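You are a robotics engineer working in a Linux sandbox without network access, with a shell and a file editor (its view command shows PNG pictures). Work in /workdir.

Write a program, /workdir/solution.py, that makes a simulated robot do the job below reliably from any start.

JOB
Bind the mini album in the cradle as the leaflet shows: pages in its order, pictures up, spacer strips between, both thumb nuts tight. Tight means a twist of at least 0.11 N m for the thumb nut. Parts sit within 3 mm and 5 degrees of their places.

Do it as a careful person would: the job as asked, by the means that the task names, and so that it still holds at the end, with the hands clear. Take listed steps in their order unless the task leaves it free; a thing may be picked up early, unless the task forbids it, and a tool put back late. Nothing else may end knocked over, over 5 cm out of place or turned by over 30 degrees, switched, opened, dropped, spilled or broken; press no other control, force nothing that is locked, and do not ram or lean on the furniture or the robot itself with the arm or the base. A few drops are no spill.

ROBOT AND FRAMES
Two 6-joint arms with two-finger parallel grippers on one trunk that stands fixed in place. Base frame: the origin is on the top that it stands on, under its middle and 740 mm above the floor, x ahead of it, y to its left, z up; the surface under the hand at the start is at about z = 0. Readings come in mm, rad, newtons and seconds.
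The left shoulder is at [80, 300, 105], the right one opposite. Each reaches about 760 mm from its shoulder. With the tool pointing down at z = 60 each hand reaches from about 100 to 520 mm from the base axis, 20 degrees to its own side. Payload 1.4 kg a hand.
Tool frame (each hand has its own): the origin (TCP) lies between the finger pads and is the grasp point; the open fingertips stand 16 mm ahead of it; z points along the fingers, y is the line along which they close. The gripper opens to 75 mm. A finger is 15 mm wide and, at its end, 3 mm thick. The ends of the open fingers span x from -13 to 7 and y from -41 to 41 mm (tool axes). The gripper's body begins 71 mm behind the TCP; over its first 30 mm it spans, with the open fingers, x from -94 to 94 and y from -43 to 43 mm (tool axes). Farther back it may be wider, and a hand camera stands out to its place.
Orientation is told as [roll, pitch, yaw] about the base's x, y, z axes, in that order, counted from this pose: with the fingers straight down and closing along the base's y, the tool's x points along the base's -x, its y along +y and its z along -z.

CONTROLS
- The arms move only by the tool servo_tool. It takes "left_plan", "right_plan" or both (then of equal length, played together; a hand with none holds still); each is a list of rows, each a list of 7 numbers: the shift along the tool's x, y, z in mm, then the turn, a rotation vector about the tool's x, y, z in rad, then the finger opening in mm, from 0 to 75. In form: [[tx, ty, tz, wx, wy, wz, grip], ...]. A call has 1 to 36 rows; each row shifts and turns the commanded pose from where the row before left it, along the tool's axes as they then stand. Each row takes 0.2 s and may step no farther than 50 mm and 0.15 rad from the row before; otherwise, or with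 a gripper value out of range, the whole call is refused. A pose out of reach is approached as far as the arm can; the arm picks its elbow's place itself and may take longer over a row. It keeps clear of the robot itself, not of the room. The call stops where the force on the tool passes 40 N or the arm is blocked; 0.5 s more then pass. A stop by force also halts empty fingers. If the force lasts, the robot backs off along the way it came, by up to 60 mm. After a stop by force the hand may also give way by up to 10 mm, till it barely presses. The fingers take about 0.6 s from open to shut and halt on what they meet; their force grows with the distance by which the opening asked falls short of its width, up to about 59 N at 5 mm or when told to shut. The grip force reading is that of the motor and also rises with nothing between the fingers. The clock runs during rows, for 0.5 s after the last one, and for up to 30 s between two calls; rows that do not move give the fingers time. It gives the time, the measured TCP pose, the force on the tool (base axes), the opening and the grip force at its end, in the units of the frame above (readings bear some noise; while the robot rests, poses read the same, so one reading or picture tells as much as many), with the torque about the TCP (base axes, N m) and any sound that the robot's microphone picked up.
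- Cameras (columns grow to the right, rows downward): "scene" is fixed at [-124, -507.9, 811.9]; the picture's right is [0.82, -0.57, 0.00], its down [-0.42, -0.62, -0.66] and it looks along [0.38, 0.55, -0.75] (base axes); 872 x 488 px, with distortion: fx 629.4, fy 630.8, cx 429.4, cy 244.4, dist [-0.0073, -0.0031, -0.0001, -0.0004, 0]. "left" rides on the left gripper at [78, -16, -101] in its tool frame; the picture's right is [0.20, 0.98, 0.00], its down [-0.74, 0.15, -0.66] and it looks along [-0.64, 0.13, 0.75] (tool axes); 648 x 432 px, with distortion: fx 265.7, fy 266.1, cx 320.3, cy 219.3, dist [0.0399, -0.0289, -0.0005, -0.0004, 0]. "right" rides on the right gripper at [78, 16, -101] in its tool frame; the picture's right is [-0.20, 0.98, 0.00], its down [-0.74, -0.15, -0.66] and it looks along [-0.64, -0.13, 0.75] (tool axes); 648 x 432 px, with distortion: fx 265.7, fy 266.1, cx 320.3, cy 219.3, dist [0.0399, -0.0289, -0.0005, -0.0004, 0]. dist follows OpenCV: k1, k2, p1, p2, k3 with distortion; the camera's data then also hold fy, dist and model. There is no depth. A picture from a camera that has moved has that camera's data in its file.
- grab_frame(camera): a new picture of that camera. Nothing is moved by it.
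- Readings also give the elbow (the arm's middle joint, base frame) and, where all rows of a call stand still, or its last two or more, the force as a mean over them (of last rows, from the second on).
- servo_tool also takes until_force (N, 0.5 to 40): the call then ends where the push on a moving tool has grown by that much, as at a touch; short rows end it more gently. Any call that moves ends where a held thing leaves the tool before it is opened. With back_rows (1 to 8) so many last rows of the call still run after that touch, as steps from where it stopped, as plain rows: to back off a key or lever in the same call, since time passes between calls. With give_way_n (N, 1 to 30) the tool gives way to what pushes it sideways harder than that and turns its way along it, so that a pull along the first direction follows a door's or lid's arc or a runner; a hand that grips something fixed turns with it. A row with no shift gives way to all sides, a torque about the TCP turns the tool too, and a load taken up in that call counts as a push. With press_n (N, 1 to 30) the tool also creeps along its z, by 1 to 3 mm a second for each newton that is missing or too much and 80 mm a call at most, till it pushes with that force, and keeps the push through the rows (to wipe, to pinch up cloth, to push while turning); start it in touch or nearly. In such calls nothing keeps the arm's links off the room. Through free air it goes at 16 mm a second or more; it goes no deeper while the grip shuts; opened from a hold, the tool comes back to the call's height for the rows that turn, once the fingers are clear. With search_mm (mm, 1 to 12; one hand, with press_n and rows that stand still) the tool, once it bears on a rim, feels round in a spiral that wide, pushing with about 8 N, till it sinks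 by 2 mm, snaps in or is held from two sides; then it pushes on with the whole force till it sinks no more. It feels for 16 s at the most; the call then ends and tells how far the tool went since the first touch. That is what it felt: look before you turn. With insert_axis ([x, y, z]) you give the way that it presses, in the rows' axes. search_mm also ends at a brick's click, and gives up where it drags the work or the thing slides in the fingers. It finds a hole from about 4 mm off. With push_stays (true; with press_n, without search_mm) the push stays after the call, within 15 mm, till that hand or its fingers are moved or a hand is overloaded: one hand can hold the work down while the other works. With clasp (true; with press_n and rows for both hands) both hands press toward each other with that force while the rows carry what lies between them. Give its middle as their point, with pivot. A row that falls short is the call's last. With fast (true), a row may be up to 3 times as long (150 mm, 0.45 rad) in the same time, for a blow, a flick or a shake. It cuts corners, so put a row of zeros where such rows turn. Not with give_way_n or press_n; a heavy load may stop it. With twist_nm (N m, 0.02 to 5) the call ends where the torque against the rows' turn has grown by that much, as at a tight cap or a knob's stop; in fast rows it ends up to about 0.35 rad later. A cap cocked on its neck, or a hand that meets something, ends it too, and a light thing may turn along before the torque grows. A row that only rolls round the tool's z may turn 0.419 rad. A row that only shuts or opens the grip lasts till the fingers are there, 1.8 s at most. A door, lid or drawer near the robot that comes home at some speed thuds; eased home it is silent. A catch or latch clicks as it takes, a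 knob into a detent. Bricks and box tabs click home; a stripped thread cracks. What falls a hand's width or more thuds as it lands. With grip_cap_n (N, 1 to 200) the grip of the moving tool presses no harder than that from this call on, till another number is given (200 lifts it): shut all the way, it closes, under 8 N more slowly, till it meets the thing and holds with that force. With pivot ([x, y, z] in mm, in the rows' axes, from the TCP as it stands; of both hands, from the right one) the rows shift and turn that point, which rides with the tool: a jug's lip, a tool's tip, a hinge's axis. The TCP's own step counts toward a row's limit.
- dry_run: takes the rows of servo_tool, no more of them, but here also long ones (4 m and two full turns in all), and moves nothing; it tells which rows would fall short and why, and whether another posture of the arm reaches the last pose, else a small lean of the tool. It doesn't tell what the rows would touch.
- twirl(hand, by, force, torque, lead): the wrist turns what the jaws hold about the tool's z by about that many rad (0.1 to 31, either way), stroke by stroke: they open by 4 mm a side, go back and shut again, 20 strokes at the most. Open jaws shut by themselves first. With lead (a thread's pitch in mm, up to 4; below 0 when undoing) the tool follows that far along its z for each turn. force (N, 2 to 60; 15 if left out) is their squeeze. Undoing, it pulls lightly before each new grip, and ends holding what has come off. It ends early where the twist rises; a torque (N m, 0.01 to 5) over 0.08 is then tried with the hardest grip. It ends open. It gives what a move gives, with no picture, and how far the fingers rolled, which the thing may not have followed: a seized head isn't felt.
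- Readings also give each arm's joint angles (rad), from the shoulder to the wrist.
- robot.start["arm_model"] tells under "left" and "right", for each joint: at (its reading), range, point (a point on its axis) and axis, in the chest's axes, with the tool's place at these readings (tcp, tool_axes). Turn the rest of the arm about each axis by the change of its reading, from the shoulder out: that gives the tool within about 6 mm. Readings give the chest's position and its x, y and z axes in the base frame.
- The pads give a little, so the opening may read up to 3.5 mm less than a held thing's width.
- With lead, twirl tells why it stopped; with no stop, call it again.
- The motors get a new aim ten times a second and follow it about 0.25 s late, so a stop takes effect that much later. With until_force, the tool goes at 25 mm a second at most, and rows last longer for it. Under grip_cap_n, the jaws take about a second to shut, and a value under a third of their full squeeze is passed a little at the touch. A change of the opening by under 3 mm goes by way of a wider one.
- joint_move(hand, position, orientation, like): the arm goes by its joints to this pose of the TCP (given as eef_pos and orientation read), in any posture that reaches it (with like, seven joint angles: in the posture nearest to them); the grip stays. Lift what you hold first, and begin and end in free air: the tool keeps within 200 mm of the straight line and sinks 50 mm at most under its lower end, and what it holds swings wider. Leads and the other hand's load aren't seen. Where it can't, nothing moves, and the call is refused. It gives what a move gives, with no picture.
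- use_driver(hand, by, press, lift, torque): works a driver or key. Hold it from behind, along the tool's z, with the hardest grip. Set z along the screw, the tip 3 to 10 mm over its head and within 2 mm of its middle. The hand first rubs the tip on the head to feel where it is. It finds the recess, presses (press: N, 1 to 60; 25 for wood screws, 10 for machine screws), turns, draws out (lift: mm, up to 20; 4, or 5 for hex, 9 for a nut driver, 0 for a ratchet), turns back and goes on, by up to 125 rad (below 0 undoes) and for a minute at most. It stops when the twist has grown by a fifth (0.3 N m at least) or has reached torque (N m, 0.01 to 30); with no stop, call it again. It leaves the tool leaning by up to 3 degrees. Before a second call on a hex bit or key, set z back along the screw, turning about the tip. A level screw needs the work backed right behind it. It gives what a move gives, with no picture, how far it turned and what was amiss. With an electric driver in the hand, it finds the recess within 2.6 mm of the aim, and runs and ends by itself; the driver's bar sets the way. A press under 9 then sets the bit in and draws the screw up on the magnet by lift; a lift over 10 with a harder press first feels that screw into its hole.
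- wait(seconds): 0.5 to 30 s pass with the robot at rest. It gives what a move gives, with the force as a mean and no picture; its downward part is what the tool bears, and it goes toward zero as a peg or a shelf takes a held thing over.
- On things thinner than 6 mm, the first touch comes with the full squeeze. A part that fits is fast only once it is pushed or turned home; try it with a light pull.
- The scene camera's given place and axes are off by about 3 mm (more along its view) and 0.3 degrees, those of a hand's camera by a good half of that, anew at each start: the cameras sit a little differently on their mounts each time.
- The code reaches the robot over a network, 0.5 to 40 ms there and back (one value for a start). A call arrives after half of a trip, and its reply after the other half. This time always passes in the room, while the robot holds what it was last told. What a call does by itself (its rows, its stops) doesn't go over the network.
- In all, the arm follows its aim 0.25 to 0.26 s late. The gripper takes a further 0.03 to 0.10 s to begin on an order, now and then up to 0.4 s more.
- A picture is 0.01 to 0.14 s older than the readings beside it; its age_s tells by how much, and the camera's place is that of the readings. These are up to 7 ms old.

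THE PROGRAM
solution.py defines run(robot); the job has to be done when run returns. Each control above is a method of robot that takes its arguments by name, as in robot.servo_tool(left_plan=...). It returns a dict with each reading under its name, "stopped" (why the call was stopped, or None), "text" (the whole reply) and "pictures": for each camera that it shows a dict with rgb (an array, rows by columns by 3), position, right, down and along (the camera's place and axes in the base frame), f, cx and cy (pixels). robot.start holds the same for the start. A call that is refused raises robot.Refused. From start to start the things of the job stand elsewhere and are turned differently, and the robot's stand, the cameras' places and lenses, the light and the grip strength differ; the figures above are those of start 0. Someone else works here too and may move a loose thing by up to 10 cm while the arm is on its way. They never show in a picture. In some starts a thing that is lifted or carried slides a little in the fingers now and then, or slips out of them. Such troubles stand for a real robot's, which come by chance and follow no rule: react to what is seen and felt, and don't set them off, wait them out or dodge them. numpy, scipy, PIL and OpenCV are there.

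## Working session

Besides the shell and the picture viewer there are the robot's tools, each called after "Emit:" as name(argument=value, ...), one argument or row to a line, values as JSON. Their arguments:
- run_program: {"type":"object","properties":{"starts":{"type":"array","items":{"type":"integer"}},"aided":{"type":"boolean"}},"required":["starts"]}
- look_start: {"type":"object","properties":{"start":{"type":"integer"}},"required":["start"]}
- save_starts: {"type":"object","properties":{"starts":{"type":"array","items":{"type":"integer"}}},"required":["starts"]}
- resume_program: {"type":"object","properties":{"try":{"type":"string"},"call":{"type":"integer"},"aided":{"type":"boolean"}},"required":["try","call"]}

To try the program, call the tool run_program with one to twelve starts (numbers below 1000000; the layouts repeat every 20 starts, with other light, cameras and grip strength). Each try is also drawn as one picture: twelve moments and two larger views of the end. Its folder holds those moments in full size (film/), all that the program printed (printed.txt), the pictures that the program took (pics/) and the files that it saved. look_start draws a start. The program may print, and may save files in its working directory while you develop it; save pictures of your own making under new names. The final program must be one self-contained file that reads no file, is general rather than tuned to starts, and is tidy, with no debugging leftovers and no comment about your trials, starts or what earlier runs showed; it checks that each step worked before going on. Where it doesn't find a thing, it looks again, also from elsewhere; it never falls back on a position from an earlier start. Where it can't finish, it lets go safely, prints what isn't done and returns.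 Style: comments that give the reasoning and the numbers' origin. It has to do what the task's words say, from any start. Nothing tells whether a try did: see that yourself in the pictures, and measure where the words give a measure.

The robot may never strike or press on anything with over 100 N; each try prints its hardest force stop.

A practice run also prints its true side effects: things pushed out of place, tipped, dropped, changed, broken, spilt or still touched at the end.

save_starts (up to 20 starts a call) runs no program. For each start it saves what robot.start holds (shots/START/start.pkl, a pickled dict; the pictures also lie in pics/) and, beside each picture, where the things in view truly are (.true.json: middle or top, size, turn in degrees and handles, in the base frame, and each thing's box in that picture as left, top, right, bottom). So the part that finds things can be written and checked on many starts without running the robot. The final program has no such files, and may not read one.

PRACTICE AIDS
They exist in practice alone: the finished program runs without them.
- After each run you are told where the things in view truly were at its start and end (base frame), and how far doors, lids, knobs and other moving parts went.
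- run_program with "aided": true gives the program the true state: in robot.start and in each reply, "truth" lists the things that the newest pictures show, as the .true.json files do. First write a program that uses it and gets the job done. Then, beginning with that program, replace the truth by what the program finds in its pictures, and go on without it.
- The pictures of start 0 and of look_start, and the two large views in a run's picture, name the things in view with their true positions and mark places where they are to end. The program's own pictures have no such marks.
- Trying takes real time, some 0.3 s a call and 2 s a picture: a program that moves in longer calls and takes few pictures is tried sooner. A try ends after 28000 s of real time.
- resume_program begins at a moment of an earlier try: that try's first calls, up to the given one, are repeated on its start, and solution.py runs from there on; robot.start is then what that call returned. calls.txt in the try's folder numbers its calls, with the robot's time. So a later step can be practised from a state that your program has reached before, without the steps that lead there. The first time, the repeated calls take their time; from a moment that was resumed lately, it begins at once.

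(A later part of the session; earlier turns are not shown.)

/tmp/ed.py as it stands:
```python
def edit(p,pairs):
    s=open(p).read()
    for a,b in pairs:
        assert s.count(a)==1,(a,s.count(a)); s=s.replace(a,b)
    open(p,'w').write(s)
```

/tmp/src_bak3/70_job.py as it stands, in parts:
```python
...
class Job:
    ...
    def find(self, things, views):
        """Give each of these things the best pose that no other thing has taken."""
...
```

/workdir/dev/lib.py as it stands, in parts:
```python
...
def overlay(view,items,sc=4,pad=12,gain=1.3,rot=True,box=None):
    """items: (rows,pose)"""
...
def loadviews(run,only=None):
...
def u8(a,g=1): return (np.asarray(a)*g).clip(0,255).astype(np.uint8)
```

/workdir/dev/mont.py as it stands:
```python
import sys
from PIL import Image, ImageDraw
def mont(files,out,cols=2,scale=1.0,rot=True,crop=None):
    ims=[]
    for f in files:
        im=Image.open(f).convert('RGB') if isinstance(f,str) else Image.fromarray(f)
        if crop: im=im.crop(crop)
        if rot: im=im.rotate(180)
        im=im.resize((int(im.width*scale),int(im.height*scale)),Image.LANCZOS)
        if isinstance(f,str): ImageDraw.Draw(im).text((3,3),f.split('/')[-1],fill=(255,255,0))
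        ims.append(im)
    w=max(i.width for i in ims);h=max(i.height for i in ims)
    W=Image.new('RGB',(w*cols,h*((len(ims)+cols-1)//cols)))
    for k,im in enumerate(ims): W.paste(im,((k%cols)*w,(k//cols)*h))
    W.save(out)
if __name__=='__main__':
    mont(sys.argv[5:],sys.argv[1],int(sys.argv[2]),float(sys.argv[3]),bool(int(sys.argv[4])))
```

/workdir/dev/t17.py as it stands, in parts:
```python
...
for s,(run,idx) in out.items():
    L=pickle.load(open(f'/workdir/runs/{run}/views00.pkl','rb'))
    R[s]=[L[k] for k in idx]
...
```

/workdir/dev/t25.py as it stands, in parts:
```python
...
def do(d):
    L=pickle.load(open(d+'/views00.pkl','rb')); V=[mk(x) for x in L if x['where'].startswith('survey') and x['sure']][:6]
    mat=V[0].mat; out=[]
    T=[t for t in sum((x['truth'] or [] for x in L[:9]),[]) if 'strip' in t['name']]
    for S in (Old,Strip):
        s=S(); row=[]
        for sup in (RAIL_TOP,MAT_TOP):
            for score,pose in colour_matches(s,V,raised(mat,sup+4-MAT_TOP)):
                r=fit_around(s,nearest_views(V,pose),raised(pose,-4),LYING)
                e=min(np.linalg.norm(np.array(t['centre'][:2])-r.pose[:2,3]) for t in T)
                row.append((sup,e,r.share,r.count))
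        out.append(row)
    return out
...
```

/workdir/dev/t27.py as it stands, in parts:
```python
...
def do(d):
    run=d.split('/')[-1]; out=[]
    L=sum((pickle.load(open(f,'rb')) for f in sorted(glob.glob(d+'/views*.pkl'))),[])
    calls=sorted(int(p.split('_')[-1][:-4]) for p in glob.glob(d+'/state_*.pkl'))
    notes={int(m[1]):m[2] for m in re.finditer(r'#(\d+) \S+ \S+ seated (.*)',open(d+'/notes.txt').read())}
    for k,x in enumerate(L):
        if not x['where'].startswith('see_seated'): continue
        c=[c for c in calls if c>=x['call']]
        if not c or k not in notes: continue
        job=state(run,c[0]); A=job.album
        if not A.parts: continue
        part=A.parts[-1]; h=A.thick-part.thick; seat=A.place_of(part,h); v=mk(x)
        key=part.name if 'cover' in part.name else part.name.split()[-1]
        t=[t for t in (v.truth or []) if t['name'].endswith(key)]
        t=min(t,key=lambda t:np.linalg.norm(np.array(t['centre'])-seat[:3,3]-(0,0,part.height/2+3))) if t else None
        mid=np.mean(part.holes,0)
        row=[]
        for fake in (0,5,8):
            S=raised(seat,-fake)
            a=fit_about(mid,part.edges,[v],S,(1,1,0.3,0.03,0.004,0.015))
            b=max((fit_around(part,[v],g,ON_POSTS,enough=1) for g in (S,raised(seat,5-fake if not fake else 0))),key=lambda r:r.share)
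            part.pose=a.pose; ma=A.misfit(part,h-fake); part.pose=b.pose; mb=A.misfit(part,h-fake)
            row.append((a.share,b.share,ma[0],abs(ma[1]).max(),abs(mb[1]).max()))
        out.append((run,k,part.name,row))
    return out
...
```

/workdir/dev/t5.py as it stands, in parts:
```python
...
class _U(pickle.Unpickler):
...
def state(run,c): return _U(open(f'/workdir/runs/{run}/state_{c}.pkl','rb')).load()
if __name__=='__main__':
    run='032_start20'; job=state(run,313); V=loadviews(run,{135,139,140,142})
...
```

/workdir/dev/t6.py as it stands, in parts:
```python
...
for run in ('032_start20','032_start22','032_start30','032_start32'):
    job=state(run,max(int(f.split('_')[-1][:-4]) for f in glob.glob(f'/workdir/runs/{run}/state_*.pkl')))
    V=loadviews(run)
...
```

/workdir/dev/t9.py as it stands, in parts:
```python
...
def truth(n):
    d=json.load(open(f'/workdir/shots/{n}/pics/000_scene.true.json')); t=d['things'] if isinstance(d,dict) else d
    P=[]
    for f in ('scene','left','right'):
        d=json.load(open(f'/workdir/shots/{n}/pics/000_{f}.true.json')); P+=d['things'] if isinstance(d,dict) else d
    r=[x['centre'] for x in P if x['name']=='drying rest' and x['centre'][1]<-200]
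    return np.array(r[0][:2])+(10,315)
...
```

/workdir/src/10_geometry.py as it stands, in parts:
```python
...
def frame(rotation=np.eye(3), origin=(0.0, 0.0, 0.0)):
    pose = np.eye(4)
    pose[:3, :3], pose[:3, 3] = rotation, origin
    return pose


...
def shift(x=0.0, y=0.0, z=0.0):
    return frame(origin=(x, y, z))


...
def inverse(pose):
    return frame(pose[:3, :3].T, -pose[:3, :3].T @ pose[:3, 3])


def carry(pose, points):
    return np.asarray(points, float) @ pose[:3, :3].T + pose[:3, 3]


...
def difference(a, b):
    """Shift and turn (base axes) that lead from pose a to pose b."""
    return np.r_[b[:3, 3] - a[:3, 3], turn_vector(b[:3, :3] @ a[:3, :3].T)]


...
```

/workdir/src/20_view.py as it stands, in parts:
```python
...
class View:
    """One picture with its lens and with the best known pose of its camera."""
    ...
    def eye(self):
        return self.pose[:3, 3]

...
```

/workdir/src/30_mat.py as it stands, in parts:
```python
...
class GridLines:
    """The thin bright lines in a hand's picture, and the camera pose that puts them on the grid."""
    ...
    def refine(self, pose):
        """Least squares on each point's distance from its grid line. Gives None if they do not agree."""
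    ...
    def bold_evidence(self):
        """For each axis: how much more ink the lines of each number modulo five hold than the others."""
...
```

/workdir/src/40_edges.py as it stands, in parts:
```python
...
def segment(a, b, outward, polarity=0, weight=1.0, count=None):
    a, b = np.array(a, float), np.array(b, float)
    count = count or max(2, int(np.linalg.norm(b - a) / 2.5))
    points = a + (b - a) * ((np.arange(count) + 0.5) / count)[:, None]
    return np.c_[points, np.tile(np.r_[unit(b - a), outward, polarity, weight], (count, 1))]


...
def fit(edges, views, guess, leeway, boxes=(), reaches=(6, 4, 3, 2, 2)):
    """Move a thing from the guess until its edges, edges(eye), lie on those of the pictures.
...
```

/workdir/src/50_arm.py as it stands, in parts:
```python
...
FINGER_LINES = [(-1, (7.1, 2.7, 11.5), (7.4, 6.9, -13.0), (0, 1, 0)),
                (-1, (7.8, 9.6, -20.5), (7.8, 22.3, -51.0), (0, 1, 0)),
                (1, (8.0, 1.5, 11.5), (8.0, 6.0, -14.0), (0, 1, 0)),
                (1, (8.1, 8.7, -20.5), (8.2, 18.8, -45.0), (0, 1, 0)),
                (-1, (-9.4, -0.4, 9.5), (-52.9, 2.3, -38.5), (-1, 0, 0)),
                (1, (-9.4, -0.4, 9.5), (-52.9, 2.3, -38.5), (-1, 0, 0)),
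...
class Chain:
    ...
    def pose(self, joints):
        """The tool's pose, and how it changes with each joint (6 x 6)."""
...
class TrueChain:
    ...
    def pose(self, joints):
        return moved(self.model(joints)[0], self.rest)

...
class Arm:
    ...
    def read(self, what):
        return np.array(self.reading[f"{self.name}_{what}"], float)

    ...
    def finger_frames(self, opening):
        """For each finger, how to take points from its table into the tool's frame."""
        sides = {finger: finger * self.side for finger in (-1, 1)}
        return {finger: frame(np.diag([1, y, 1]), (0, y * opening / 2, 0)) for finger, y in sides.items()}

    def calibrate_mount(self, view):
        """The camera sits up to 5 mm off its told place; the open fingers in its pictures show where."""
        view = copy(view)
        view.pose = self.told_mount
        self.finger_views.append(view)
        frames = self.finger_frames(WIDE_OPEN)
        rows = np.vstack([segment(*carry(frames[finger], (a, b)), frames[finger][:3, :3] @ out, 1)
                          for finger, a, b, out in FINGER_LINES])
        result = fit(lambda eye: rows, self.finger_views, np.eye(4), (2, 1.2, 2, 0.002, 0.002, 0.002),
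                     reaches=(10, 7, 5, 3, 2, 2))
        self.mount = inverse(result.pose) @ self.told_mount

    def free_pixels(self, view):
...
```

```bash
cd /workdir; awk '/STATE .* red page/{f=1} f' runs/051_start172/notes.txt | cut -c1-200 | grep -v " search " | head -70
```

```text
#35 c79 112s STATE 79 red page
#35 c81 119s PLAN red page left 0.01 [-1. 0. 0.]
#36 c83 123s lying red page True 0.98 246 [ 0.1 0.02 0.04 0.05 -0.01 -0.04]
#37 c85 125s lying red page True 0.97 246 [ 0.02 0.04 0.03 0.06 -0.01 0.01]
#37 c85 125s grasp error [ 0.91 -1.16 -9.13] [-1.6 0.3 10.5]
#37 c86 126s shut 57.40 27.8
#38 c88 128s held red page True 0.38 196 [ 2.22 -0.16 -4.02 0.54 1.97 -0.44] 57.40 [-2.7 0.8 -2.7]
#38 c88 128s TROUBLE the red page is not in the fingers as it was
#44 c103 152s cradle 0.76 231 [ 0.55 1.02 -0.08 0.01 0.01 -0.34]
#44 c103 152s found [('patterned cover', [338.0, -292.0, 20.0]), ('yellow page', None), ('green page', [228.0, 338.0, 20.0]), ('blue page', [228.0, 188.0, 20.0]), ('spacer strip', [347.0, -142.0, 20.0
#45 c105 170s held red page True 0.43 201 [ 2.19 0.18 -3.96 0.6 2. -0.75] 57.40 [-3.9 9.1 -3.2]
#45 c105 170s TROUBLE the red page is not in the fingers as it was
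#51 c125 202s cradle 0.75 242 [ 0. -9.82 -0.02 -0.01 0.01 0.07]
#51 c125 202s found [('patterned cover', [338.0, -292.0, 20.0]), ('yellow page', [338.0, 328.0, 20.0]), ('green page', [228.0, 328.0, 20.0]), ('blue page', [228.0, 178.0, 20.0]), ('spacer strip', [347
#51 c126 202s PLAN red page left 0.01 [-1. 0. 0.]
#52 c128 218s lying red page True 0.96 246 [ 0.16 0.02 0.05 0.02 0.02 -0.06]
#53 c130 220s lying red page True 0.96 246 [ 0. 0.07 0.02 0.06 0.02 -0.01]
#53 c130 220s grasp error [ 0.16 0.24 -8.87] [ 1.4 -3.3 12.2]
#53 c131 222s shut 57.10 27.1
#54 c133 223s held red page True 0.36 201 [ 0.53 -0.22 -0.65 0.04 -0.29 -0.18] 57.10 [ 1. -0.5 -3.7]
#54 c133 223s TROUBLE the red page is not in the fingers as it was
#60 c148 247s cradle 0.51 236 [ 0.03 -0.15 -0.04 -0. 0. -0.13]
#60 c148 247s found [('patterned cover', [338.0, -292.0, 20.0]), ('yellow page', None), ('green page', [228.0, 328.0, 20.0]), ('blue page', [228.0, 178.0, 20.0]), ('spacer strip', [347.0, -142.0, 20.0
#61 c150 270s held red page True 0.44 203 [ 1.95 0.32 -3.63 0.55 1.95 -0.39] 57.10 [-3.6 8.7 -2.8]
#61 c150 270s TROUBLE the red page is not in the fingers as it was
#67 c170 302s cradle 0.48 239 [ 0.12 0.07 0.06 -0.02 -0.01 0.1 ]
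#67 c170 302s found [('patterned cover', [338.0, -292.0, 20.0]), ('yellow page', [338.0, 328.0, 20.0]), ('green page', [228.0, 328.0, 20.0]), ('blue page', [228.0, 178.0, 20.0]), ('spacer strip', [347
#67 c171 302s PLAN red page left 0.01 [-1. 0. 0.]
#68 c173 321s lying red page True 0.98 246 [ 0.13 0.07 0.03 0.02 0.01 -0.08]
#69 c175 323s lying red page True 0.96 242 [ 0.01 -0.01 0.02 0.06 0.02 0.02]
#69 c175 323s grasp error [ 0.77 -1.28 -5.6 ] [ 1.1 -0.2 6.3]
#70 c177 325s lying red page True 0.96 238 [-1.21 -0.12 0.01 0.03 0.03 0.01]
#70 c177 325s grasp error [ 0.13 -1.37 -5.7 ] [ 3.7 -2.5 18.9]
#70 c178 326s shut 57.80 29.2
#71 c180 327s held red page True 0.43 190 [ 2.88 0.2 -8.26 -0.14 -1.23 -0.14] 57.80 [ 0.2 -0.6 -1.7]
#71 c180 327s TROUBLE the red page is not in the fingers as it was
#71 c188 342s STATE 188 end
```

```bash
cd /workdir; export PYTHONPATH=$PYTHONPATH:/workdir/dev; head -24 runs/051_start172/notes.txt | grep -v " search " | cut -c1-700; cat > /tmp/v1.py <<'E'
from lib import *
run='051_start172'
ks=[36,37,38,52,53,54]
V=loadviews(run); row=[]
for k in ks:
    v=V[k]
    t=v.truth if not isinstance(v.truth,dict) else v.truth['things']
    print(run,k,v.where,v.call,v.tool[:3,3],[(x['name'],x['centre'],x['tilt'],x['foot_top_z']) for x in t if ('page' in x['name'] or 'rest' in x['name']) and np.linalg.norm(np.array(x['centre'])-v.tool[:3,3])<90])
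    row.append(u8(v.rgb,1.3)[::-1,::-1])
cv2.imwrite('pics/v1.png',np.vstack([np.hstack(row[:3]),np.hstack(row[3:])])[...,::-1])
for v in V: print(v.index,v.h[0],v.sure,v.where,(v.pose-v.told)[:3,3].round(1))
E
python /tmp/v1.py
```

```text
#8 c16 19s found [('post cover', [228.0, -293.0, 20.0]), ('patterned cover', [338.0, -292.0, 20.0]), ('red page', [338.0, 188.0, 20.0]), ('yellow page', [338.0, 338.0, 20.0]), ('green page', [228.0, 338.0, 20.0]), ('blue page', [228.0, 188.0, 20.0]), ('spacer strip', [239.0, -142.0, 20.0]), ('spacer strip', [347.0, -142.0, 20.0]), ('spacer strip', [293.0, -142.0, 20.0]), ('spacer strip', [185.0, -142.0, 20.0]), ('spacer strip', [401.0, -142.0, 20.0]), ('thumb nut', [363.0, -13.0, 8.0]), ('thumb nut', [363.0, 57.0, 8.0])]
#10 c20 47s ['red page', 'green page', 'yellow page', 'blue page']
#10 c20 47s album option 164.94 0.01
#10 c20 47s album option -15.06 0.01
#10 c20 47s STATE 20 post cover
#10 c22 52s PLAN post cover right 0.01 [-1. 0. 0.]
#11 c24 56s lying post cover True 0.92 346 [-0.12 0.5 0.07 0.03 0.08 -0.16]
#12 c26 59s lying post cover True 0.88 332 [-0.1 0.1 -0.09 0.06 -0.01 0.02]
#12 c26 59s grasp error [ 0.03 0.71 -4.31] [-0.9 0. 2.5]
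#13 c28 61s lying post cover True 0.89 305 [-0.01 -0.07 -0.04 0.06 -0. 0.02]
051_start172 36 see_lying<reach_for 83 [334.15 192.03  61.64] [('album page', [335.0, 181.0, 23.0], 0, [20.0, 26.0]), ('drying rest', [280.0, 185.0, 14.0], 0, [8.0, 20.0])]
051_start172 37 see_lying<reach_for 85 [337.05 188.91  35.81] [('album page', [335.0, 181.0, 23.0], 0, [20.0, 26.0]), ('drying rest', [280.0, 185.0, 14.0], 0, [8.0, 20.0])]
051_start172 38 see_held<take 88 [341.51 187.68  50.21] [('album page', [343.0, 180.0, 38.0], 1, [34.0, 42.0]), ('drying rest', [280.0, 185.0, 14.0], 0, [8.0, 20.0])]
051_start172 52 see_lying<reach_for 128 [345.69 184.41  60.32] [('album page', [343.0, 187.0, 23.0], 0, [20.0, 26.0]), ('drying rest', [280.0, 185.0, 14.0], 0, [8.0, 20.0])]
051_start172 53 see_lying<reach_for 130 [345.41 184.36  35.52] [('album page', [343.0, 187.0, 23.0], 0, [20.0, 26.0]), ('drying rest', [280.0, 185.0, 14.0], 0, [8.0, 20.0])]
051_start172 54 see_held<take 133 [350.46 183.69  49.64] [('album page', [352.0, 187.0, 38.0], 1, [34.0, 41.0]), ('drying rest', [280.0, 185.0, 14.0], 0, [8.0, 20.0])]
0 l True find_mat<bind [-5.6 -4.1  4.4]
1 l True find_mat<bind [0.4 1.8 3.8]
2 r True find_mat<bind [ 7.9 11.4  5.6]
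3 r True survey<look_round [0.  1.5 6.1]
4 r True survey<look_round [ 1.  -0.8  8.8]
5 r True survey<look_round [ 2.2 -1.2  8.6]
6 l True survey<look_round [ 0.7  6.5 -3. ]
7 l True survey<look_round [ 1.5 10.4 -0.4]
8 l True survey<look_round [ 3.  11.7  0.5]
9 l False read_leaflet<bind [ 4.4 15.7  1.2]
10 l False read_leaflet<bind [ 3.4 12.1  0.2]
11 r True see_lying<reach_for [14.9  3.5 -3.8]
12 r True see_lying<reach_for [14.9  3.4 -3.8]
13 r True see_lying<reach_for [15.2  3.1 -3.6]
14 r True see_held<take [14.9  3.6 -4.1]
15 r True see_held<set_on [13.7  3.5 -4.4]
16 r True see_held<thread [13.7  3.4 -5.4]
17 r True see_held<thread [13.4  3.5 -5.7]
18 r True see_held<thread [13.2  3.6 -5.8]
19 r True see_held<thread [13.2  3.4 -5.6]
20 r True lower<set_on [12.3  3.6 -5.3]
21 r True see_seated<stack [12.6  4.7 -6.5]
22 r True see_lying<reach_for [ 2.9 -2.4  9. ]
23 r True see_lying<reach_for [ 3.5 -2.8  9. ]
24 r True see_lying<reach_for [ 3.4 -2.8  9. ]
25 r True see_held<take [ 3.6 -2.7  8.6]
26 r True see_held<set_on [  9.7 -12.3   4.3]
27 r True see_held<thread [  9.8 -11.7   4.1]
28 r True see_held<thread [  8.8 -11.2   4.1]
29 r True see_held<thread [  8.8 -11.    3.9]
30 r True see_held<thread [  8.3 -10.4   4. ]
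31 r True see_held<thread [  8.7 -11.2   4. ]
32 r True lower<set_on [  8.8 -11.3   4.1]
33 r True lower<set_on [  9.2 -11.7   3.9]
34 r True lower<set_on [  9.6 -12.1   4.1]
35 r True see_seated<stack [  9.6 -11.4   3.4]
36 l True see_lying<reach_for [ 1.6 11.3  0.6]
37 l True see_lying<reach_for [ 1.9 10.8  1.6]
38 l True see_held<take [ 1.6 11.  -0.2]
39 r True survey<look_round [-0.3  1.4  6. ]
40 r True survey<look_round [ 1.  -0.9  8.8]
41 r True survey<look_round [ 2.1 -1.   8.5]
42 l True survey<look_round [-0.2  8.3 -2.8]
43 l True survey<look_round [ 1.4 10.6 -0.1]
44 l True survey<look_round [ 2.7 11.7  0.7]
45 l True see_held<set_on [4.3 6.6 1.1]
46 r True survey<look_round [-0.1  1.5  6.2]
47 r True survey<look_round [ 1.5 -0.8  8.8]
48 r True survey<look_round [ 2.2 -1.4  8.6]
49 l True survey<look_round [-0.1 -1.9 -2.9]
50 l True survey<look_round [ 1.4  0.4 -0.5]
51 l True survey<look_round [2.9 1.7 0.6]
52 l True see_lying<reach_for [1.5 1.7 0.3]
53 l True see_lying<reach_for [1.5 0.2 1.5]
54 l True see_held<take [ 1.7  0.2 -0.2]
55 r True survey<look_round [-0.3  1.5  6.3]
56 r True survey<look_round [ 1.3 -1.   8.9]
57 r True survey<look_round [ 2.1 -1.4  8.4]
58 l True survey<look_round [-0.  -2.  -2.8]
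59 l True survey<look_round [ 1.   0.8 -0.6]
60 l True survey<look_round [2.7 1.3 0.3]
61 l True see_held<set_on [4.5 6.6 1.5]
62 r True survey<look_round [-0.6  1.   6.1]
63 r True survey<look_round [ 1.2 -0.6  8.9]
64 r True survey<look_round [ 2.1 -0.9  8.5]
65 l True survey<look_round [ 0.1 -2.  -2.7]
66 l True survey<look_round [ 1.6  0.8 -0.4]
67 l True survey<look_round [2.8 1.4 0.5]
68 l True see_lying<reach_for [1.2 0.8 0.7]
69 l True see_lying<reach_for [1.4 1.3 0.8]
70 l True see_lying<reach_for [1.7 1.4 1.7]
71 l True see_held<take [ 1.9  0.4 -0.3]
```

View /workdir/pics/v1.png

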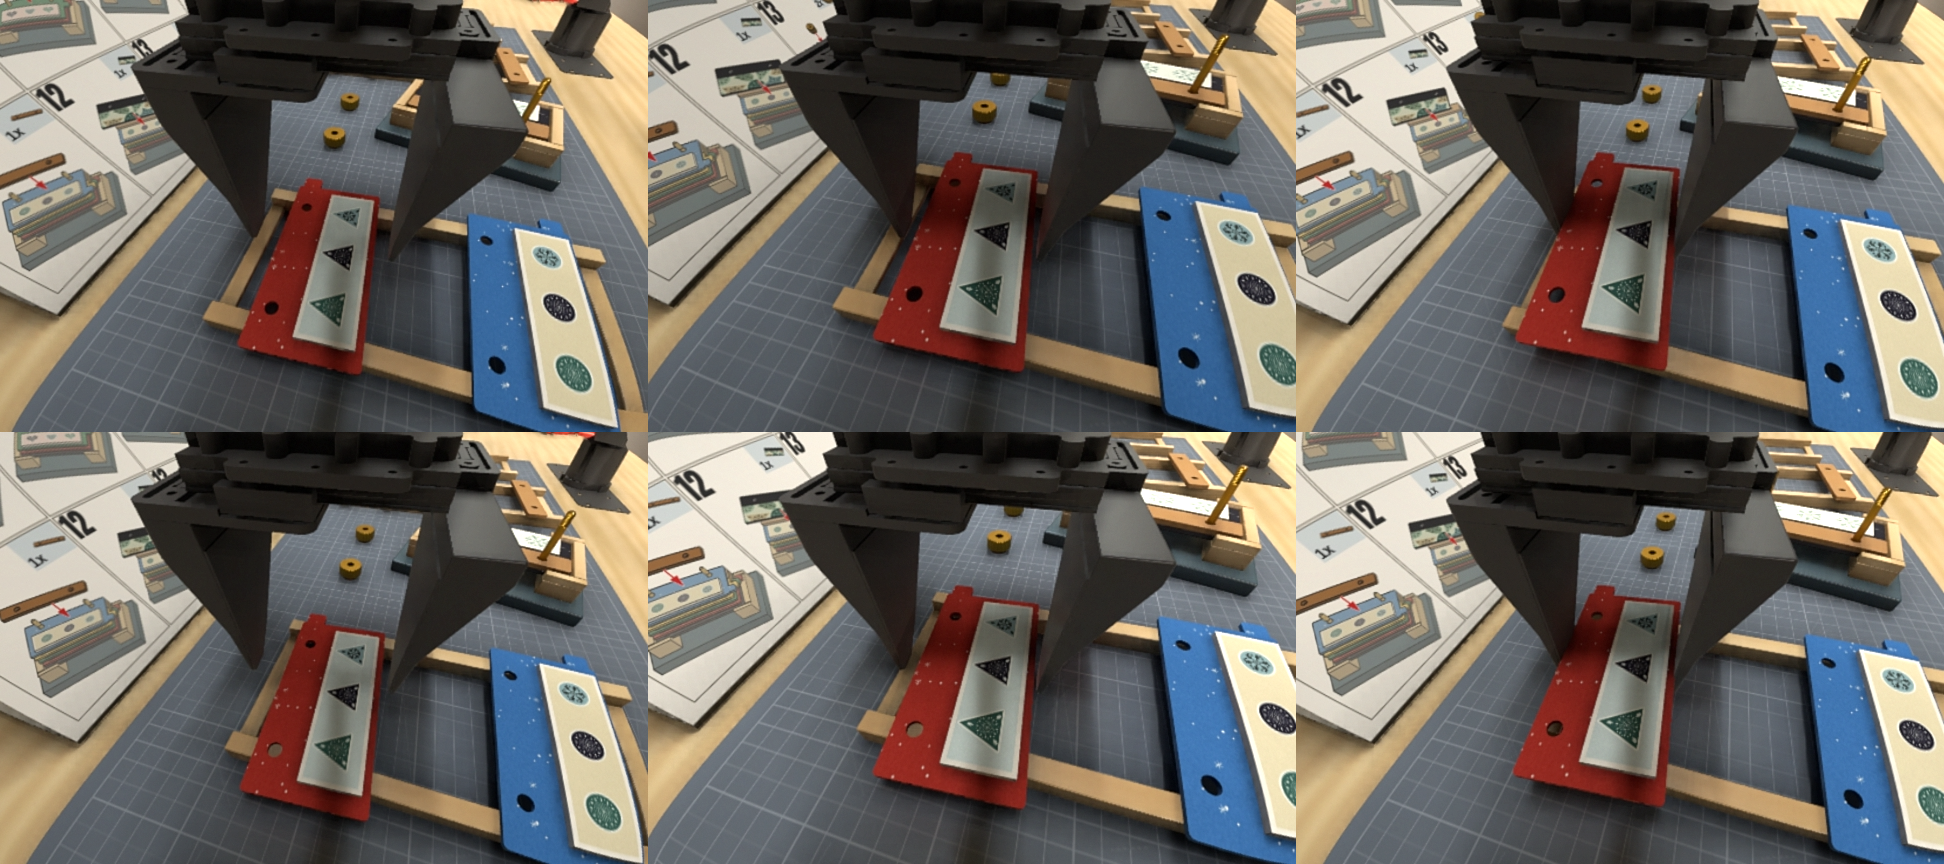

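```bash
cd /workdir; export PYTHONPATH=$PYTHONPATH:/workdir/dev; cat > /tmp/v3.py <<'E'
from t5 import *
job=state('051_start172',79)
V=loadviews('051_start172',set(range(10)))
ims=[]
for arm in job.arms:
    print(arm.name, 'told', arm.told_mount[:3,3], 'mount', arm.mount[:3,3], difference(arm.told_mount,arm.mount))
for k in (0,1,2,3,4,5,6,7,8):
    v=V[k]; arm=job.left if v.h=='left' else job.right
    print(k,v.h,(v.mount-arm.told_mount)[:3,3])
    if k in (0,6,7,8):
        frames=arm.finger_frames(75)
        rows=np.vstack([segment(*carry(frames[f],(a,b)),frames[f][:3,:3]@o,1) for f,a,b,o in FINGER_LINES])
        v.pose=np.eye(4); v.free[:]=1
        ims.append(overlay(v,[(rows,inverse(v.mount)),(rows,inverse(arm.told_mount))],sc=2,box=(110,130,530,400),gain=1.8))
cv2.imwrite('pics/v1.png',np.vstack([np.hstack(ims[:2]),np.hstack(ims[2:])])[...,::-1])
E
python /tmp/v3.py
```

```text
left told [  76.56  -16.13 -102.13] mount [ 75.95 -15.84 -95.11] [-0.61  0.29  7.02 -0.    0.    0.  ]
right told [  77.36   16.31 -100.12] mount [  77.6    17.03 -102.14] [ 0.24  0.73 -2.02 -0.   -0.   -0.  ]
0 left [ 0.71 -0.66  4.66]
1 left [ 0.29 -0.37  5.4 ]
2 right [ 0.18  0.81 -1.9 ]
3 right [ 0.22  0.8  -2.03]
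4 right [ 0.22  0.77 -2.03]
5 right [ 0.24  0.75 -2.05]
6 left [ 0.22 -0.32  5.54]
7 left [-0.16 -0.04  6.31]
8 left [-0.61  0.29  7.02]
```

View /workdir/pics/v1.png

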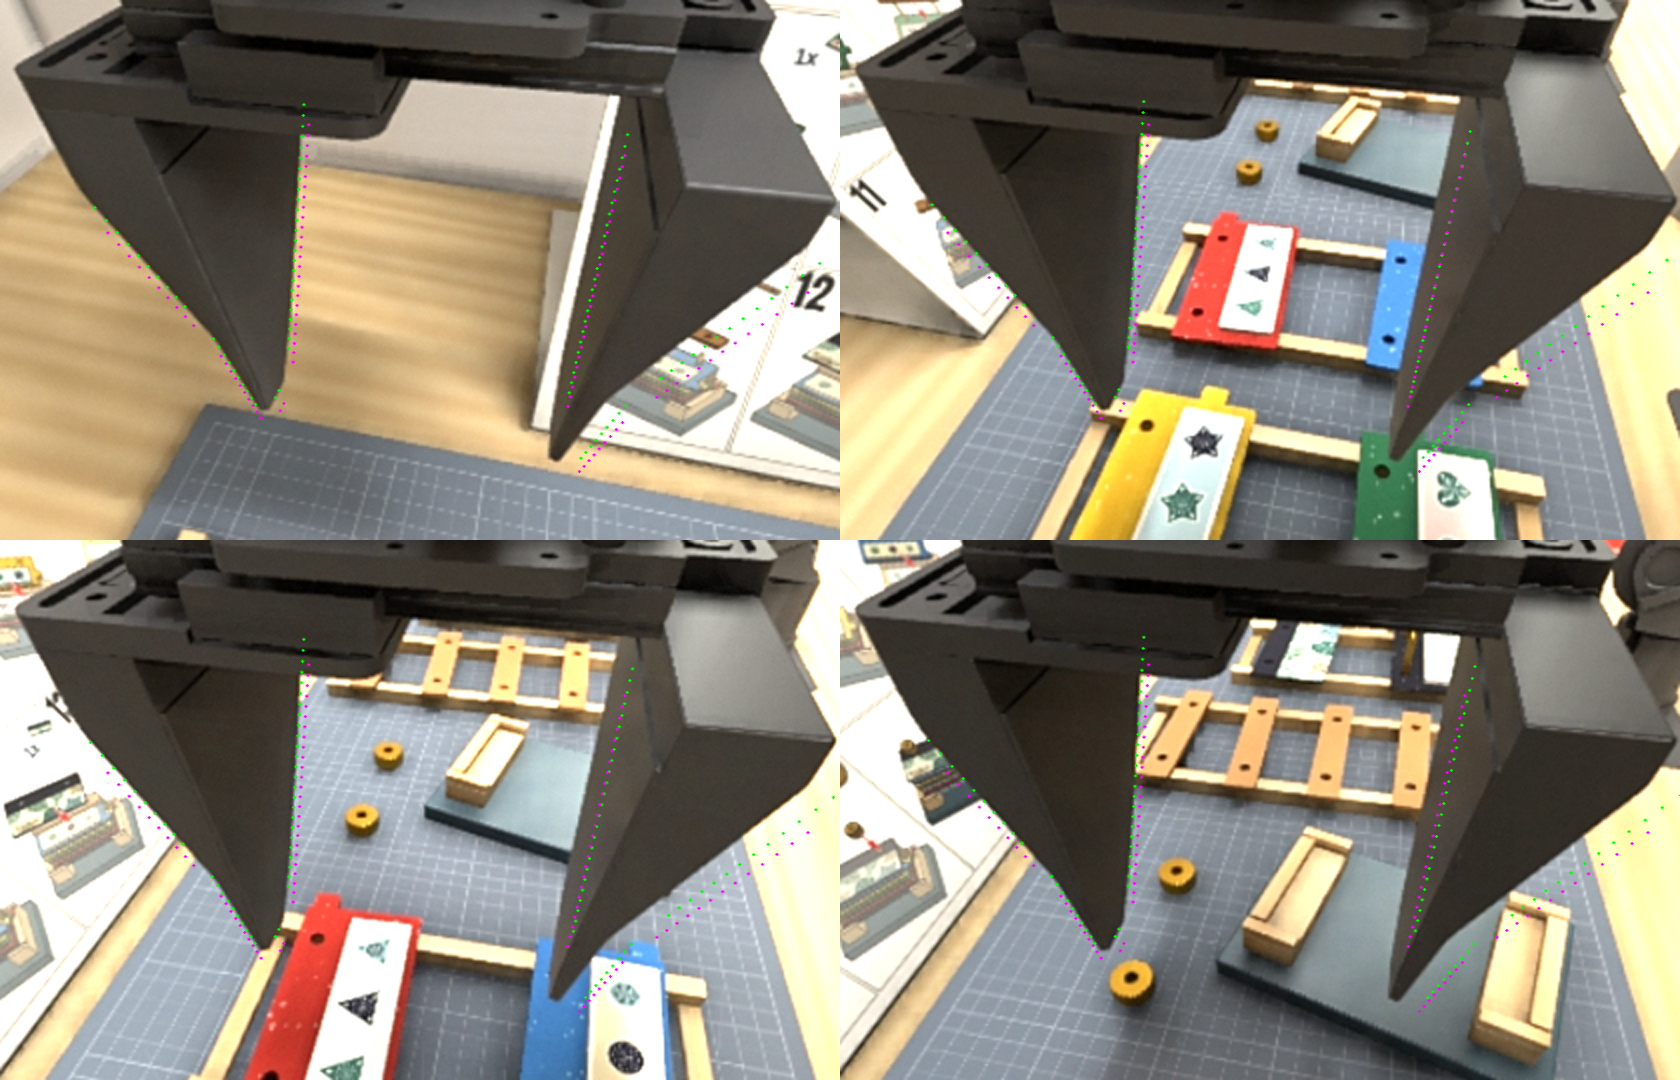

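```bash
cd /workdir; export PYTHONPATH=$PYTHONPATH:/workdir/dev; cat > dev/t30.py <<'E'
from t5 import *
import os,time
def rows_for(side):
    frames={f: frame(np.diag([1,f*side,1]),(0,f*side*75/2,0)) for f in (-1,1)}
    return np.vstack([segment(*carry(frames[f],(a,b)),frames[f][:3,:3]@o,1) for f,a,b,o in FINGER_LINES])
def load(run):
    L=pickle.load(open(f'/workdir/runs/{run}/views00.pkl','rb'))[:10]
    V=[]
    for d in L:
        v=View.__new__(View); v.rgb=cv2.imdecode(d['rgb'],1).astype(np.float32); v.soft=cv2.GaussianBlur(v.rgb,(0,0),.6); v.size=np.array(v.rgb.shape[1::-1])
        v.focal,v.centre,v.dist=d['lens']; v.free=np.ones(v.rgb.shape[:2],np.uint8); v.h=d['h']; v.opening=d['opening']; V.append(v)
    job=_U(open(sorted(glob.glob(f'/workdir/runs/{run}/state_*.pkl'),key=os.path.getmtime)[0],'rb')).load()
    out=[]
    for arm in job.arms:
        vs=[v for v in V if v.h==arm.name and v.opening>74.5][:5]
        for v in vs: v.pose=arm.told_mount
        out.append((arm,vs))
    return out
if __name__=='__main__':
    runs={}
    for d in sorted(glob.glob('/workdir/runs/0[45]*_start*')):
        if os.path.exists(d+'/views00.pkl') and glob.glob(d+'/state_*.pkl') and d[-20:].find('042')<0: runs[d.split('start')[-1]]=os.path.basename(d)
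    for s,run in runs.items():
        try: arms=load(run)
        except Exception as e: print(run,'x',e); continue
        for arm,vs in arms:
            if not vs: continue
            rows=rows_for(arm.side); lee=(2,1.2,2,.002,.002,.002)
            old=fit(lambda e:rows,vs,np.eye(4),lee,reaches=(10,7,5,3,2,2))
            t=time.time()
            res=[fit(lambda e:rows,vs[:1],shift(*st),lee,reaches=(7,5,3,2)) for st in product((-3.5,0,3.5),repeat=3)]
            b=max(res,key=lambda r:r.share); t=time.time()-t
            new=fit(lambda e:rows,vs,b.pose,lee,reaches=(3,2,2))
            print(run,arm.name[0],len(vs),'old %.2f'%old.share,-old.pose[:3,3].round(1),'first %.2f'%b.share,'n',sum(np.linalg.norm((r.pose-b.pose)[:3,3])<1 for r in res),'new %.2f'%new.share,-new.pose[:3,3].round(1),'%.1fs'%t,'<<<<' if np.linalg.norm((old.pose-new.pose)[:3,3])>0.8 else '')
E
python dev/t30.py > /tmp/t30.txt 2>&1; wc -l /tmp/t30.txt; grep "<<<<\| x " /tmp/t30.txt; head -30 /tmp/t30.txt
```

```text
54 /tmp/t30.txt
046_start24 x name '_U' is not defined
046_start25 x name '_U' is not defined
046_start35 x name '_U' is not defined
046_start36 x name '_U' is not defined
046_start37 x name '_U' is not defined
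046_start38 x name '_U' is not defined
046_start42 x name '_U' is not defined
046_start43 x name '_U' is not defined
046_start46 x name '_U' is not defined
046_start51 x name '_U' is not defined
046_start55 x name '_U' is not defined
046_start58 x name '_U' is not defined
048_start59 x name '_U' is not defined
048_start60 x name '_U' is not defined
047_start61 x name '_U' is not defined
047_start62 x name '_U' is not defined
047_start63 x name '_U' is not defined
047_start64 x name '_U' is not defined
047_start69 x name '_U' is not defined
050_start72 x name '_U' is not defined
047_start73 x name '_U' is not defined
047_start75 x name '_U' is not defined
047_start76 x name '_U' is not defined
048_start79 x name '_U' is not defined
048_start65 x name '_U' is not defined
048_start66 x name '_U' is not defined
048_start67 x name '_U' is not defined
048_start81 x name '_U' is not defined
048_start92 x name '_U' is not defined
048_start93 x name '_U' is not defined
048_start95 x name '_U' is not defined
048_start99 x name '_U' is not defined
049_start160 x name '_U' is not defined
049_start161 x name '_U' is not defined
049_start162 x name '_U' is not defined
049_start163 x name '_U' is not defined
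049_start164 x name '_U' is not defined
051_start165 x name '_U' is not defined
049_start166 x name '_U' is not defined
051_start167 x name '_U' is not defined
049_start168 x name '_U' is not defined
049_start169 x name '_U' is not defined
049_start170 x name '_U' is not defined
050_start171 x name '_U' is not defined
051_start172 x name '_U' is not defined
051_start173 x name '_U' is not defined
051_start174 x name '_U' is not defined
051_start175 x name '_U' is not defined
051_start176 x name '_U' is not defined
051_start177 x name '_U' is not defined
051_start178 x name '_U' is not defined
051_start179 x name '_U' is not defined
051_start180 x name '_U' is not defined
051_start181 x name '_U' is not defined
046_start24 x name '_U' is not defined
046_start25 x name '_U' is not defined
046_start35 x name '_U' is not defined
046_start36 x name '_U' is not defined
046_start37 x name '_U' is not defined
046_start38 x name '_U' is not defined
046_start42 x name '_U' is not defined
046_start43 x name '_U' is not defined
046_start46 x name '_U' is not defined
046_start51 x name '_U' is not defined
046_start55 x name '_U' is not defined
046_start58 x name '_U' is not defined
048_start59 x name '_U' is not defined
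048_start60 x name '_U' is not defined
047_start61 x name '_U' is not defined
047_start62 x name '_U' is not defined
047_start63 x name '_U' is not defined
047_start64 x name '_U' is not defined
047_start69 x name '_U' is not defined
050_start72 x name '_U' is not defined
047_start73 x name '_U' is not defined
047_start75 x name '_U' is not defined
047_start76 x name '_U' is not defined
048_start79 x name '_U' is not defined
048_start65 x name '_U' is not defined
048_start66 x name '_U' is not defined
048_start67 x name '_U' is not defined
048_start81 x name '_U' is not defined
048_start92 x name '_U' is not defined
048_start93 x name '_U' is not defined
```

```bash
cd /workdir; export PYTHONPATH=$PYTHONPATH:/workdir/dev; sed -i '1s/.*/from t5 import *\nfrom t5 import _U/' dev/t30.py; python dev/t30.py > /tmp/t30.txt 2>&1; wc -l /tmp/t30.txt; grep "<<<<\| x " /tmp/t30.txt | head -20; echo; cut -c5- /tmp/t30.txt | awk 'NR%4==0' | head -30
```

```text
108 /tmp/t30.txt
051_start172 l 5 old 0.50 [-0.5  0.3  7.1] first 0.98 n 6 new 0.96 [ 4.6 -3.5 -1.2] 0.4s <<<<

start25 r 4 old 0.94 [ 0.3 -0.3 -3. ] first 0.98 n 20 new 0.94 [ 0.3 -0.3 -3. ] 0.3s 
start36 r 4 old 0.93 [-0.2  0.5 -1.2] first 0.98 n 19 new 0.93 [-0.2  0.5 -1.2] 0.2s 
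start38 r 5 old 0.93 [-1.3  1.2 -0.1] first 0.98 n 17 new 0.93 [-1.3  1.2 -0.1] 0.2s 
start43 r 4 old 0.94 [-0.6 -2.2  0.9] first 0.98 n 17 new 0.93 [-0.6 -2.2  0.9] 0.3s 
start51 r 4 old 0.92 [ 0.7 -1.4 -1.2] first 0.94 n 14 new 0.92 [ 0.7 -1.4 -1.2] 0.2s 
start58 r 4 old 0.94 [-1.   0.9  0.7] first 0.97 n 15 new 0.94 [-1.   0.9  0.7] 0.3s 
start60 r 4 old 0.88 [-0.3 -1.2 -0.4] first 0.98 n 17 new 0.88 [-0.3 -1.2 -0.5] 0.2s 
start62 r 4 old 0.91 [ 0.6 -1.6  0.8] first 0.88 n 15 new 0.91 [ 0.6 -1.6  0.8] 0.3s 
start64 r 4 old 0.92 [ 2.7 -1.2 -0.4] first 0.99 n 16 new 0.92 [ 2.7 -1.2 -0.4] 0.3s 
start72 r 4 old 0.94 [ 0.7 -0.6 -3.4] first 0.99 n 20 new 0.93 [ 0.7 -0.6 -3.4] 0.3s 
start75 r 4 old 0.93 [-0.5  0.2 -1.1] first 0.98 n 19 new 0.93 [-0.5  0.3 -1.2] 0.3s 
start79 r 4 old 0.91 [-2.6 -1.1  3. ] first 0.97 n 20 new 0.91 [-2.6 -1.2  3.1] 0.2s 
start66 r 4 old 0.92 [-0.3  0.  -0.5] first 0.98 n 21 new 0.93 [-0.3  0.  -0.5] 0.2s 
start81 r 4 old 0.93 [-2.4 -1.   1.8] first 0.99 n 13 new 0.94 [-2.4 -1.   1.8] 0.3s 
start93 r 4 old 0.94 [ 2.6 -1.1 -3.6] first 0.98 n 14 new 0.94 [ 2.6 -1.  -3.7] 0.3s 
start99 r 4 old 0.89 [ 0.9 -0.3 -1.9] first 0.97 n 19 new 0.89 [ 1.  -0.3 -2. ] 0.2s 
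start161 r 4 old 0.92 [ 0.1 -1.6 -1.1] first 0.98 n 18 new 0.92 [ 0.1 -1.6 -1.1] 0.2s 
start163 r 4 old 0.92 [-1.8  1.3 -1. ] first 0.97 n 19 new 0.91 [-1.7  1.4 -1.1] 0.2s 
start165 r 4 old 0.92 [-1.1  1.3  0.8] first 0.98 n 18 new 0.91 [-1.1  1.3  0.8] 0.2s 
start167 r 4 old 0.91 [ 0.4  1.5 -1.1] first 0.98 n 16 new 0.91 [ 0.4  1.5 -1.1] 0.3s 
start169 r 4 old 0.90 [ 0.7  1.5 -3.1] first 0.90 n 16 new 0.90 [ 0.7  1.6 -3.1] 0.2s 
start171 r 4 old 0.92 [ 2.6  0.5 -4.2] first 0.96 n 14 new 0.91 [ 2.6  0.5 -4.3] 0.3s 
start173 r 4 old 0.95 [-0.9 -1.7  0.8] first 0.99 n 18 new 0.95 [-0.9 -1.6  0.8] 0.3s 
start175 r 4 old 0.92 [ 2.   1.4 -2.8] first 0.98 n 16 new 0.92 [ 2.   1.4 -2.8] 0.3s 
start177 r 4 old 0.92 [-0.3  1.1 -1.2] first 0.97 n 18 new 0.93 [-0.3  1.1 -1.2] 0.3s 
start179 r 4 old 0.93 [ 3.6  1.4 -3.3] first 0.97 n 11 new 0.93 [ 3.6  1.4 -3.4] 0.3s 
start181 r 4 old 0.93 [ 1.7 -0.2 -1.2] first 0.98 n 19 new 0.93 [ 1.7 -0.2 -1.3] 0.3s 
```

```bash
cd /workdir; export PYTHONPATH=$PYTHONPATH:/workdir/dev; python - <<'E'
exec(open('/tmp/ed.py').read())
edit('src/50_arm.py', [
('''        """The camera sits up to 5 mm off its told place; the open fingers in its pictures show where."""
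''','''        """The camera sits some 6 mm off its told place at most; the open fingers in its pictures show where.

        A fit finds its way from some 4 mm off, so it is begun from all round.
        """
'''),
('''        result = fit(lambda eye: rows, self.finger_views, np.eye(4), (2, 1.2, 2, 0.002, 0.002, 0.002),
                     reaches=(10, 7, 5, 3, 2, 2))
        self.mount = inverse(result.pose) @ self.told_mount
''','''        results = [fit(lambda eye: rows, self.finger_views, shift(*start), (3, 3, 3, 0.002, 0.002, 0.002),
                       reaches=(7, 5, 3, 2, 2)) for start in product((-4, 0, 4), repeat=3)]
        self.mount = inverse(max(results, key=lambda result: result.share).pose) @ self.told_mount
'''),
])
E
cat > dev/t31.py <<'E'
from lib import *
import os,sys
part=int(sys.argv[1])
runs=[os.path.basename(d) for d in sorted(glob.glob('/workdir/runs/04[6-9]_start*')+glob.glob('/workdir/runs/051_start*'))][part::2]
out=[]
for run in runs:
    n=sum(len(pickle.load(open(f,'rb'))) for f in glob.glob(f'/workdir/runs/{run}/views*.pkl'))
    ks=set(range(0,9))|set(range(11,n,8))
    if '172' in run: ks=set(range(n))
    V=loadviews(run,ks)
    for k in sorted(ks):
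        v=V[k]
        if not v.sure: out.append((run,k,v.where,None)); continue
        p=inverse(v.mat)@v.pose
        g=GridLines(v,p)
        if len(g.uv)<500 or g.refine(p) is None: continue
        out.append((run,k,v.where,g.bold_evidence()))
pickle.dump(out,open(f'/tmp/t31_{part}.pkl','wb'))
E
(OMP_NUM_THREADS=1 python dev/t31.py 0 & OMP_NUM_THREADS=1 python dev/t31.py 1; wait); python - <<'E'
import pickle,numpy as np
np.set_printoptions(precision=2,suppress=True,linewidth=200)
L=pickle.load(open('/tmp/t31_0.pkl','rb'))+pickle.load(open('/tmp/t31_1.pkl','rb'))
print(len(L),'unsure',sum(x[3] is None for x in L))
for kind in ('survey','find_mat','see_lying','see_held','see_nut','see_seated','lower'):
    S=[x for x in L if x[2].startswith(kind) and x[3] is not None and '172' not in x[0]]
    own=np.array([x[3][:,0] for x in S]).ravel(); oth=np.array([x[3][:,1:].max(1) for x in S]).ravel()
    print(kind,len(S),'own',np.percentile(own,[0,1,5,50]),'other',np.percentile(oth,[50,95,99,100]),'diff',np.percentile(own-oth,[0,1,5,50]))
for x in L:
    if x[3] is not None and ((x[3][:,1:].max(1)-x[3][:,0])>0.1).any(): print(x[0],x[1],x[2],x[3].round(2).tolist())
E
```

```text
2359 unsure 3
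survey 381 own [0.18 0.25 0.33 0.76] other [0.05 0.34 0.52 0.72] diff [0.05 0.17 0.23 0.69]
find_mat 177 own [0.18 0.29 0.35 0.62] other [0.04 0.19 0.27 0.33] diff [0.13 0.22 0.3  0.55]
see_lying 346 own [0.   0.   0.17 0.75] other [0.04 0.45 1.4  5.85] diff [-5.68 -1.4  -0.09  0.68]
see_held 691 own [0.   0.22 0.31 0.73] other [0.04 0.31 0.46 0.55] diff [-0.17 -0.03  0.14  0.65]
see_nut 531 own [0.2  0.29 0.35 0.84] other [0.03 0.22 0.34 0.48] diff [0.07 0.19 0.29 0.78]
see_seated 79 own [0.27 0.35 0.37 0.7 ] other [0.04 0.25 0.33 0.46] diff [0.09 0.13 0.19 0.65]
lower 81 own [0.23 0.25 0.3  0.73] other [0.04 0.29 0.34 0.4 ] diff [0.12 0.15 0.18 0.68]
046_start42 35 see_lying<reach_for [[0.79, 0.0, 0.0, -0.02, -0.02], [0.63, 0.0, 0.77, -0.29, -0.68]]
046_start55 123 see_lying<reach_for [[0.83, 0.0, -0.02, 0.0, -0.04], [1.3, 0.0, 3.2, -0.05, -0.5]]
047_start59 139 see_lying<reach_for [[0.83, 0.0, 0.01, -0.0, -0.02], [0.0, -0.37, -0.25, 0.02, 1.39]]
047_start59 155 see_lying<reach_for [[0.9, 0.0, -0.01, -0.01, 0.0], [0.2, -0.13, 0.0, -0.16, 1.11]]
047_start63 107 see_lying<reach_for [[0.8, -0.0, 0.0, -0.01, 0.01], [0.44, -0.02, -0.28, 0.54, 0.0]]
048_start79 91 see_lying<reach_for [[0.82, -0.04, -0.04, 0.0, 0.02], [0.08, -0.38, -0.41, 0.0, 1.33]]
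048_start92 83 see_lying<reach_for [[0.76, 0.0, 0.0, -0.02, -0.08], [0.0, -0.26, 0.0, 0.11, -0.65]]
048_start95 115 see_lying<reach_for [[0.89, 0.01, -0.02, -0.02, 0.0], [1.28, 0.0, 4.07, -0.08, -0.54]]
049_start160 99 see_lying<reach_for [[0.92, -0.01, -0.02, 0.0, 0.01], [0.1, -0.37, -0.21, 0.0, 2.26]]
049_start166 51 see_lying<reach_for [[0.77, 0.01, 0.0, -0.02, -0.01], [0.0, -0.23, 0.03, 0.17, -0.65]]
051_start172 13 see_lying<reach_for [[0.81, 0.0, 0.0, -0.1, -0.03], [0.2, -0.32, 0.43, 0.0, -0.77]]
051_start172 24 see_lying<reach_for [[0.8, -0.0, 0.0, 0.01, -0.01], [0.18, -0.18, -0.43, 0.36, 0.0]]
051_start172 49 survey<look_round [[0.75, -0.07, 0.06, 0.0, -0.04], [-0.2, 0.24, 0.0, -0.25, 0.33]]
051_start172 50 survey<look_round [[0.85, 0.04, 0.0, -0.14, -0.04], [0.12, 0.0, -0.08, -0.45, 0.48]]
051_start172 51 survey<look_round [[0.82, 0.0, -0.03, 0.01, -0.06], [0.11, 0.0, -0.14, -0.59, 0.62]]
051_start172 52 see_lying<reach_for [[0.79, -0.05, -0.06, 0.0, 0.0], [0.0, 0.02, -0.35, -0.6, 0.2]]
051_start172 54 see_held<take [[0.88, 0.0, -0.01, 0.01, -0.02], [0.0, 0.04, -0.35, -0.62, 0.17]]
051_start172 58 survey<look_round [[0.83, 0.04, 0.0, -0.11, -0.04], [-0.17, 0.05, 0.0, -0.51, 0.17]]
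051_start172 59 survey<look_round [[0.92, 0.01, 0.0, -0.03, -0.08], [-0.03, 0.16, 0.0, -0.37, 0.65]]
051_start172 60 survey<look_round [[0.84, -0.04, -0.02, 0.05, 0.0], [-0.26, 0.04, 0.0, -0.53, 0.86]]
051_start172 65 survey<look_round [[0.75, 0.05, -0.04, 0.0, -0.03], [-0.2, 0.18, 0.0, -0.37, 0.32]]
051_start172 66 survey<look_round [[0.78, 0.0, 0.01, -0.13, -0.11], [0.02, -0.04, 0.0, -0.44, 0.6]]
051_start172 67 survey<look_round [[0.85, -0.0, 0.0, -0.02, 0.01], [0.1, 0.0, -0.21, -0.58, 0.59]]
051_start172 68 see_lying<reach_for [[0.85, 0.0, 0.0, -0.05, -0.11], [0.0, 0.07, -0.25, -0.61, 0.25]]
051_start172 70 see_lying<reach_for [[0.88, 0.0, -0.02, 0.0, -0.05], [0.06, 0.0, -0.32, -0.62, 0.16]]
051_start172 71 see_held<take [[0.88, -0.0, -0.01, 0.0, 0.01], [0.04, 0.0, -0.33, -0.61, 0.2]]
051_start174 51 see_lying<reach_for [[0.72, -0.05, -0.03, 0.0, 0.0], [0.0, -0.32, -0.52, 0.11, 1.42]]
051_start174 75 see_lying<reach_for [[0.83, -0.02, 0.0, -0.02, 0.03], [0.05, -0.39, -0.52, 0.0, 1.09]]
051_start180 83 see_lying<reach_for [[0.84, 0.0, 0.0, -0.02, -0.0], [0.02, -0.39, -0.54, 0.0, 1.22]]
051_start180 107 see_lying<reach_for [[0.92, -0.0, 0.01, 0.0, -0.04], [0.05, -0.4, -0.46, 0.0, 5.58]]
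046_start36 51 see_lying<reach_for [[0.77, -0.02, 0.0, 0.01, -0.0], [0.16, -0.16, -0.42, 0.31, 0.0]]
046_start36 75 see_lying<reach_for [[0.78, 0.03, 0.0, -0.01, -0.03], [0.0, -0.25, 0.11, 0.06, -0.68]]
046_start38 131 see_lying<reach_for [[0.81, 0.0, -0.02, -0.01, 0.0], [0.17, -0.32, -0.1, 0.0, 5.85]]
046_start43 67 see_lying<reach_for [[0.85, -0.03, 0.0, -0.03, 0.04], [0.0, -0.4, -0.56, 0.0, 1.02]]
046_start43 83 see_held<set_on [[0.93, 0.0, -0.02, -0.0, 0.01], [0.34, 0.5, 0.0, -0.21, -0.32]]
046_start43 163 see_lying<reach_for [[0.84, 0.0, 0.0, -0.0, -0.02], [0.26, -0.08, 0.0, -0.12, 0.95]]
046_start58 27 see_lying<reach_for [[0.71, 0.03, 0.0, -0.02, -0.01], [0.24, 0.0, -0.31, 0.43, -0.57]]
047_start79 195 see_held<take [[0.82, 0.0, 0.0, -0.04, -0.0], [0.0, -0.18, 0.17, 0.11, -0.53]]
047_start79 211 see_lying<reach_for [[0.84, 0.0, 0.09, -0.0, -0.15], [0.0, -0.16, 0.23, 0.21, -0.62]]
048_start81 51 see_lying<reach_for [[0.81, 0.0, 0.03, -0.01, -0.01], [0.17, -0.17, -0.41, 0.36, 0.0]]
048_start93 51 see_lying<reach_for [[0.75, -0.01, -0.01, 0.0, 0.05], [0.28, 0.0, -0.26, 0.38, -0.56]]
049_start167 27 see_lying<reach_for [[0.78, -0.01, 0.01, 0.0, -0.04], [0.42, 0.0, -0.31, 0.6, -0.2]]
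049_start169 75 see_lying<reach_for [[0.8, 0.0, 0.03, -0.01, -0.01], [0.18, -0.18, -0.34, 0.29, 0.0]]
049_start171 75 see_lying<reach_for [[0.89, 0.02, 0.0, -0.02, -0.05], [0.0, -0.34, -0.53, 0.08, 4.93]]
051_start175 99 see_lying<reach_for [[0.82, 0.0, -0.01, 0.03, -0.01], [0.18, -0.18, -0.23, 0.3, 0.0]]
051_start175 131 see_lying<reach_for [[0.88, 0.04, -0.01, -0.0, 0.0], [0.4, 0.0, -0.25, -0.03, 0.96]]
051_start179 75 see_lying<reach_for [[0.84, 0.01, 0.0, -0.01, -0.0], [0.29, 0.0, -0.27, 0.4, -0.56]]
```

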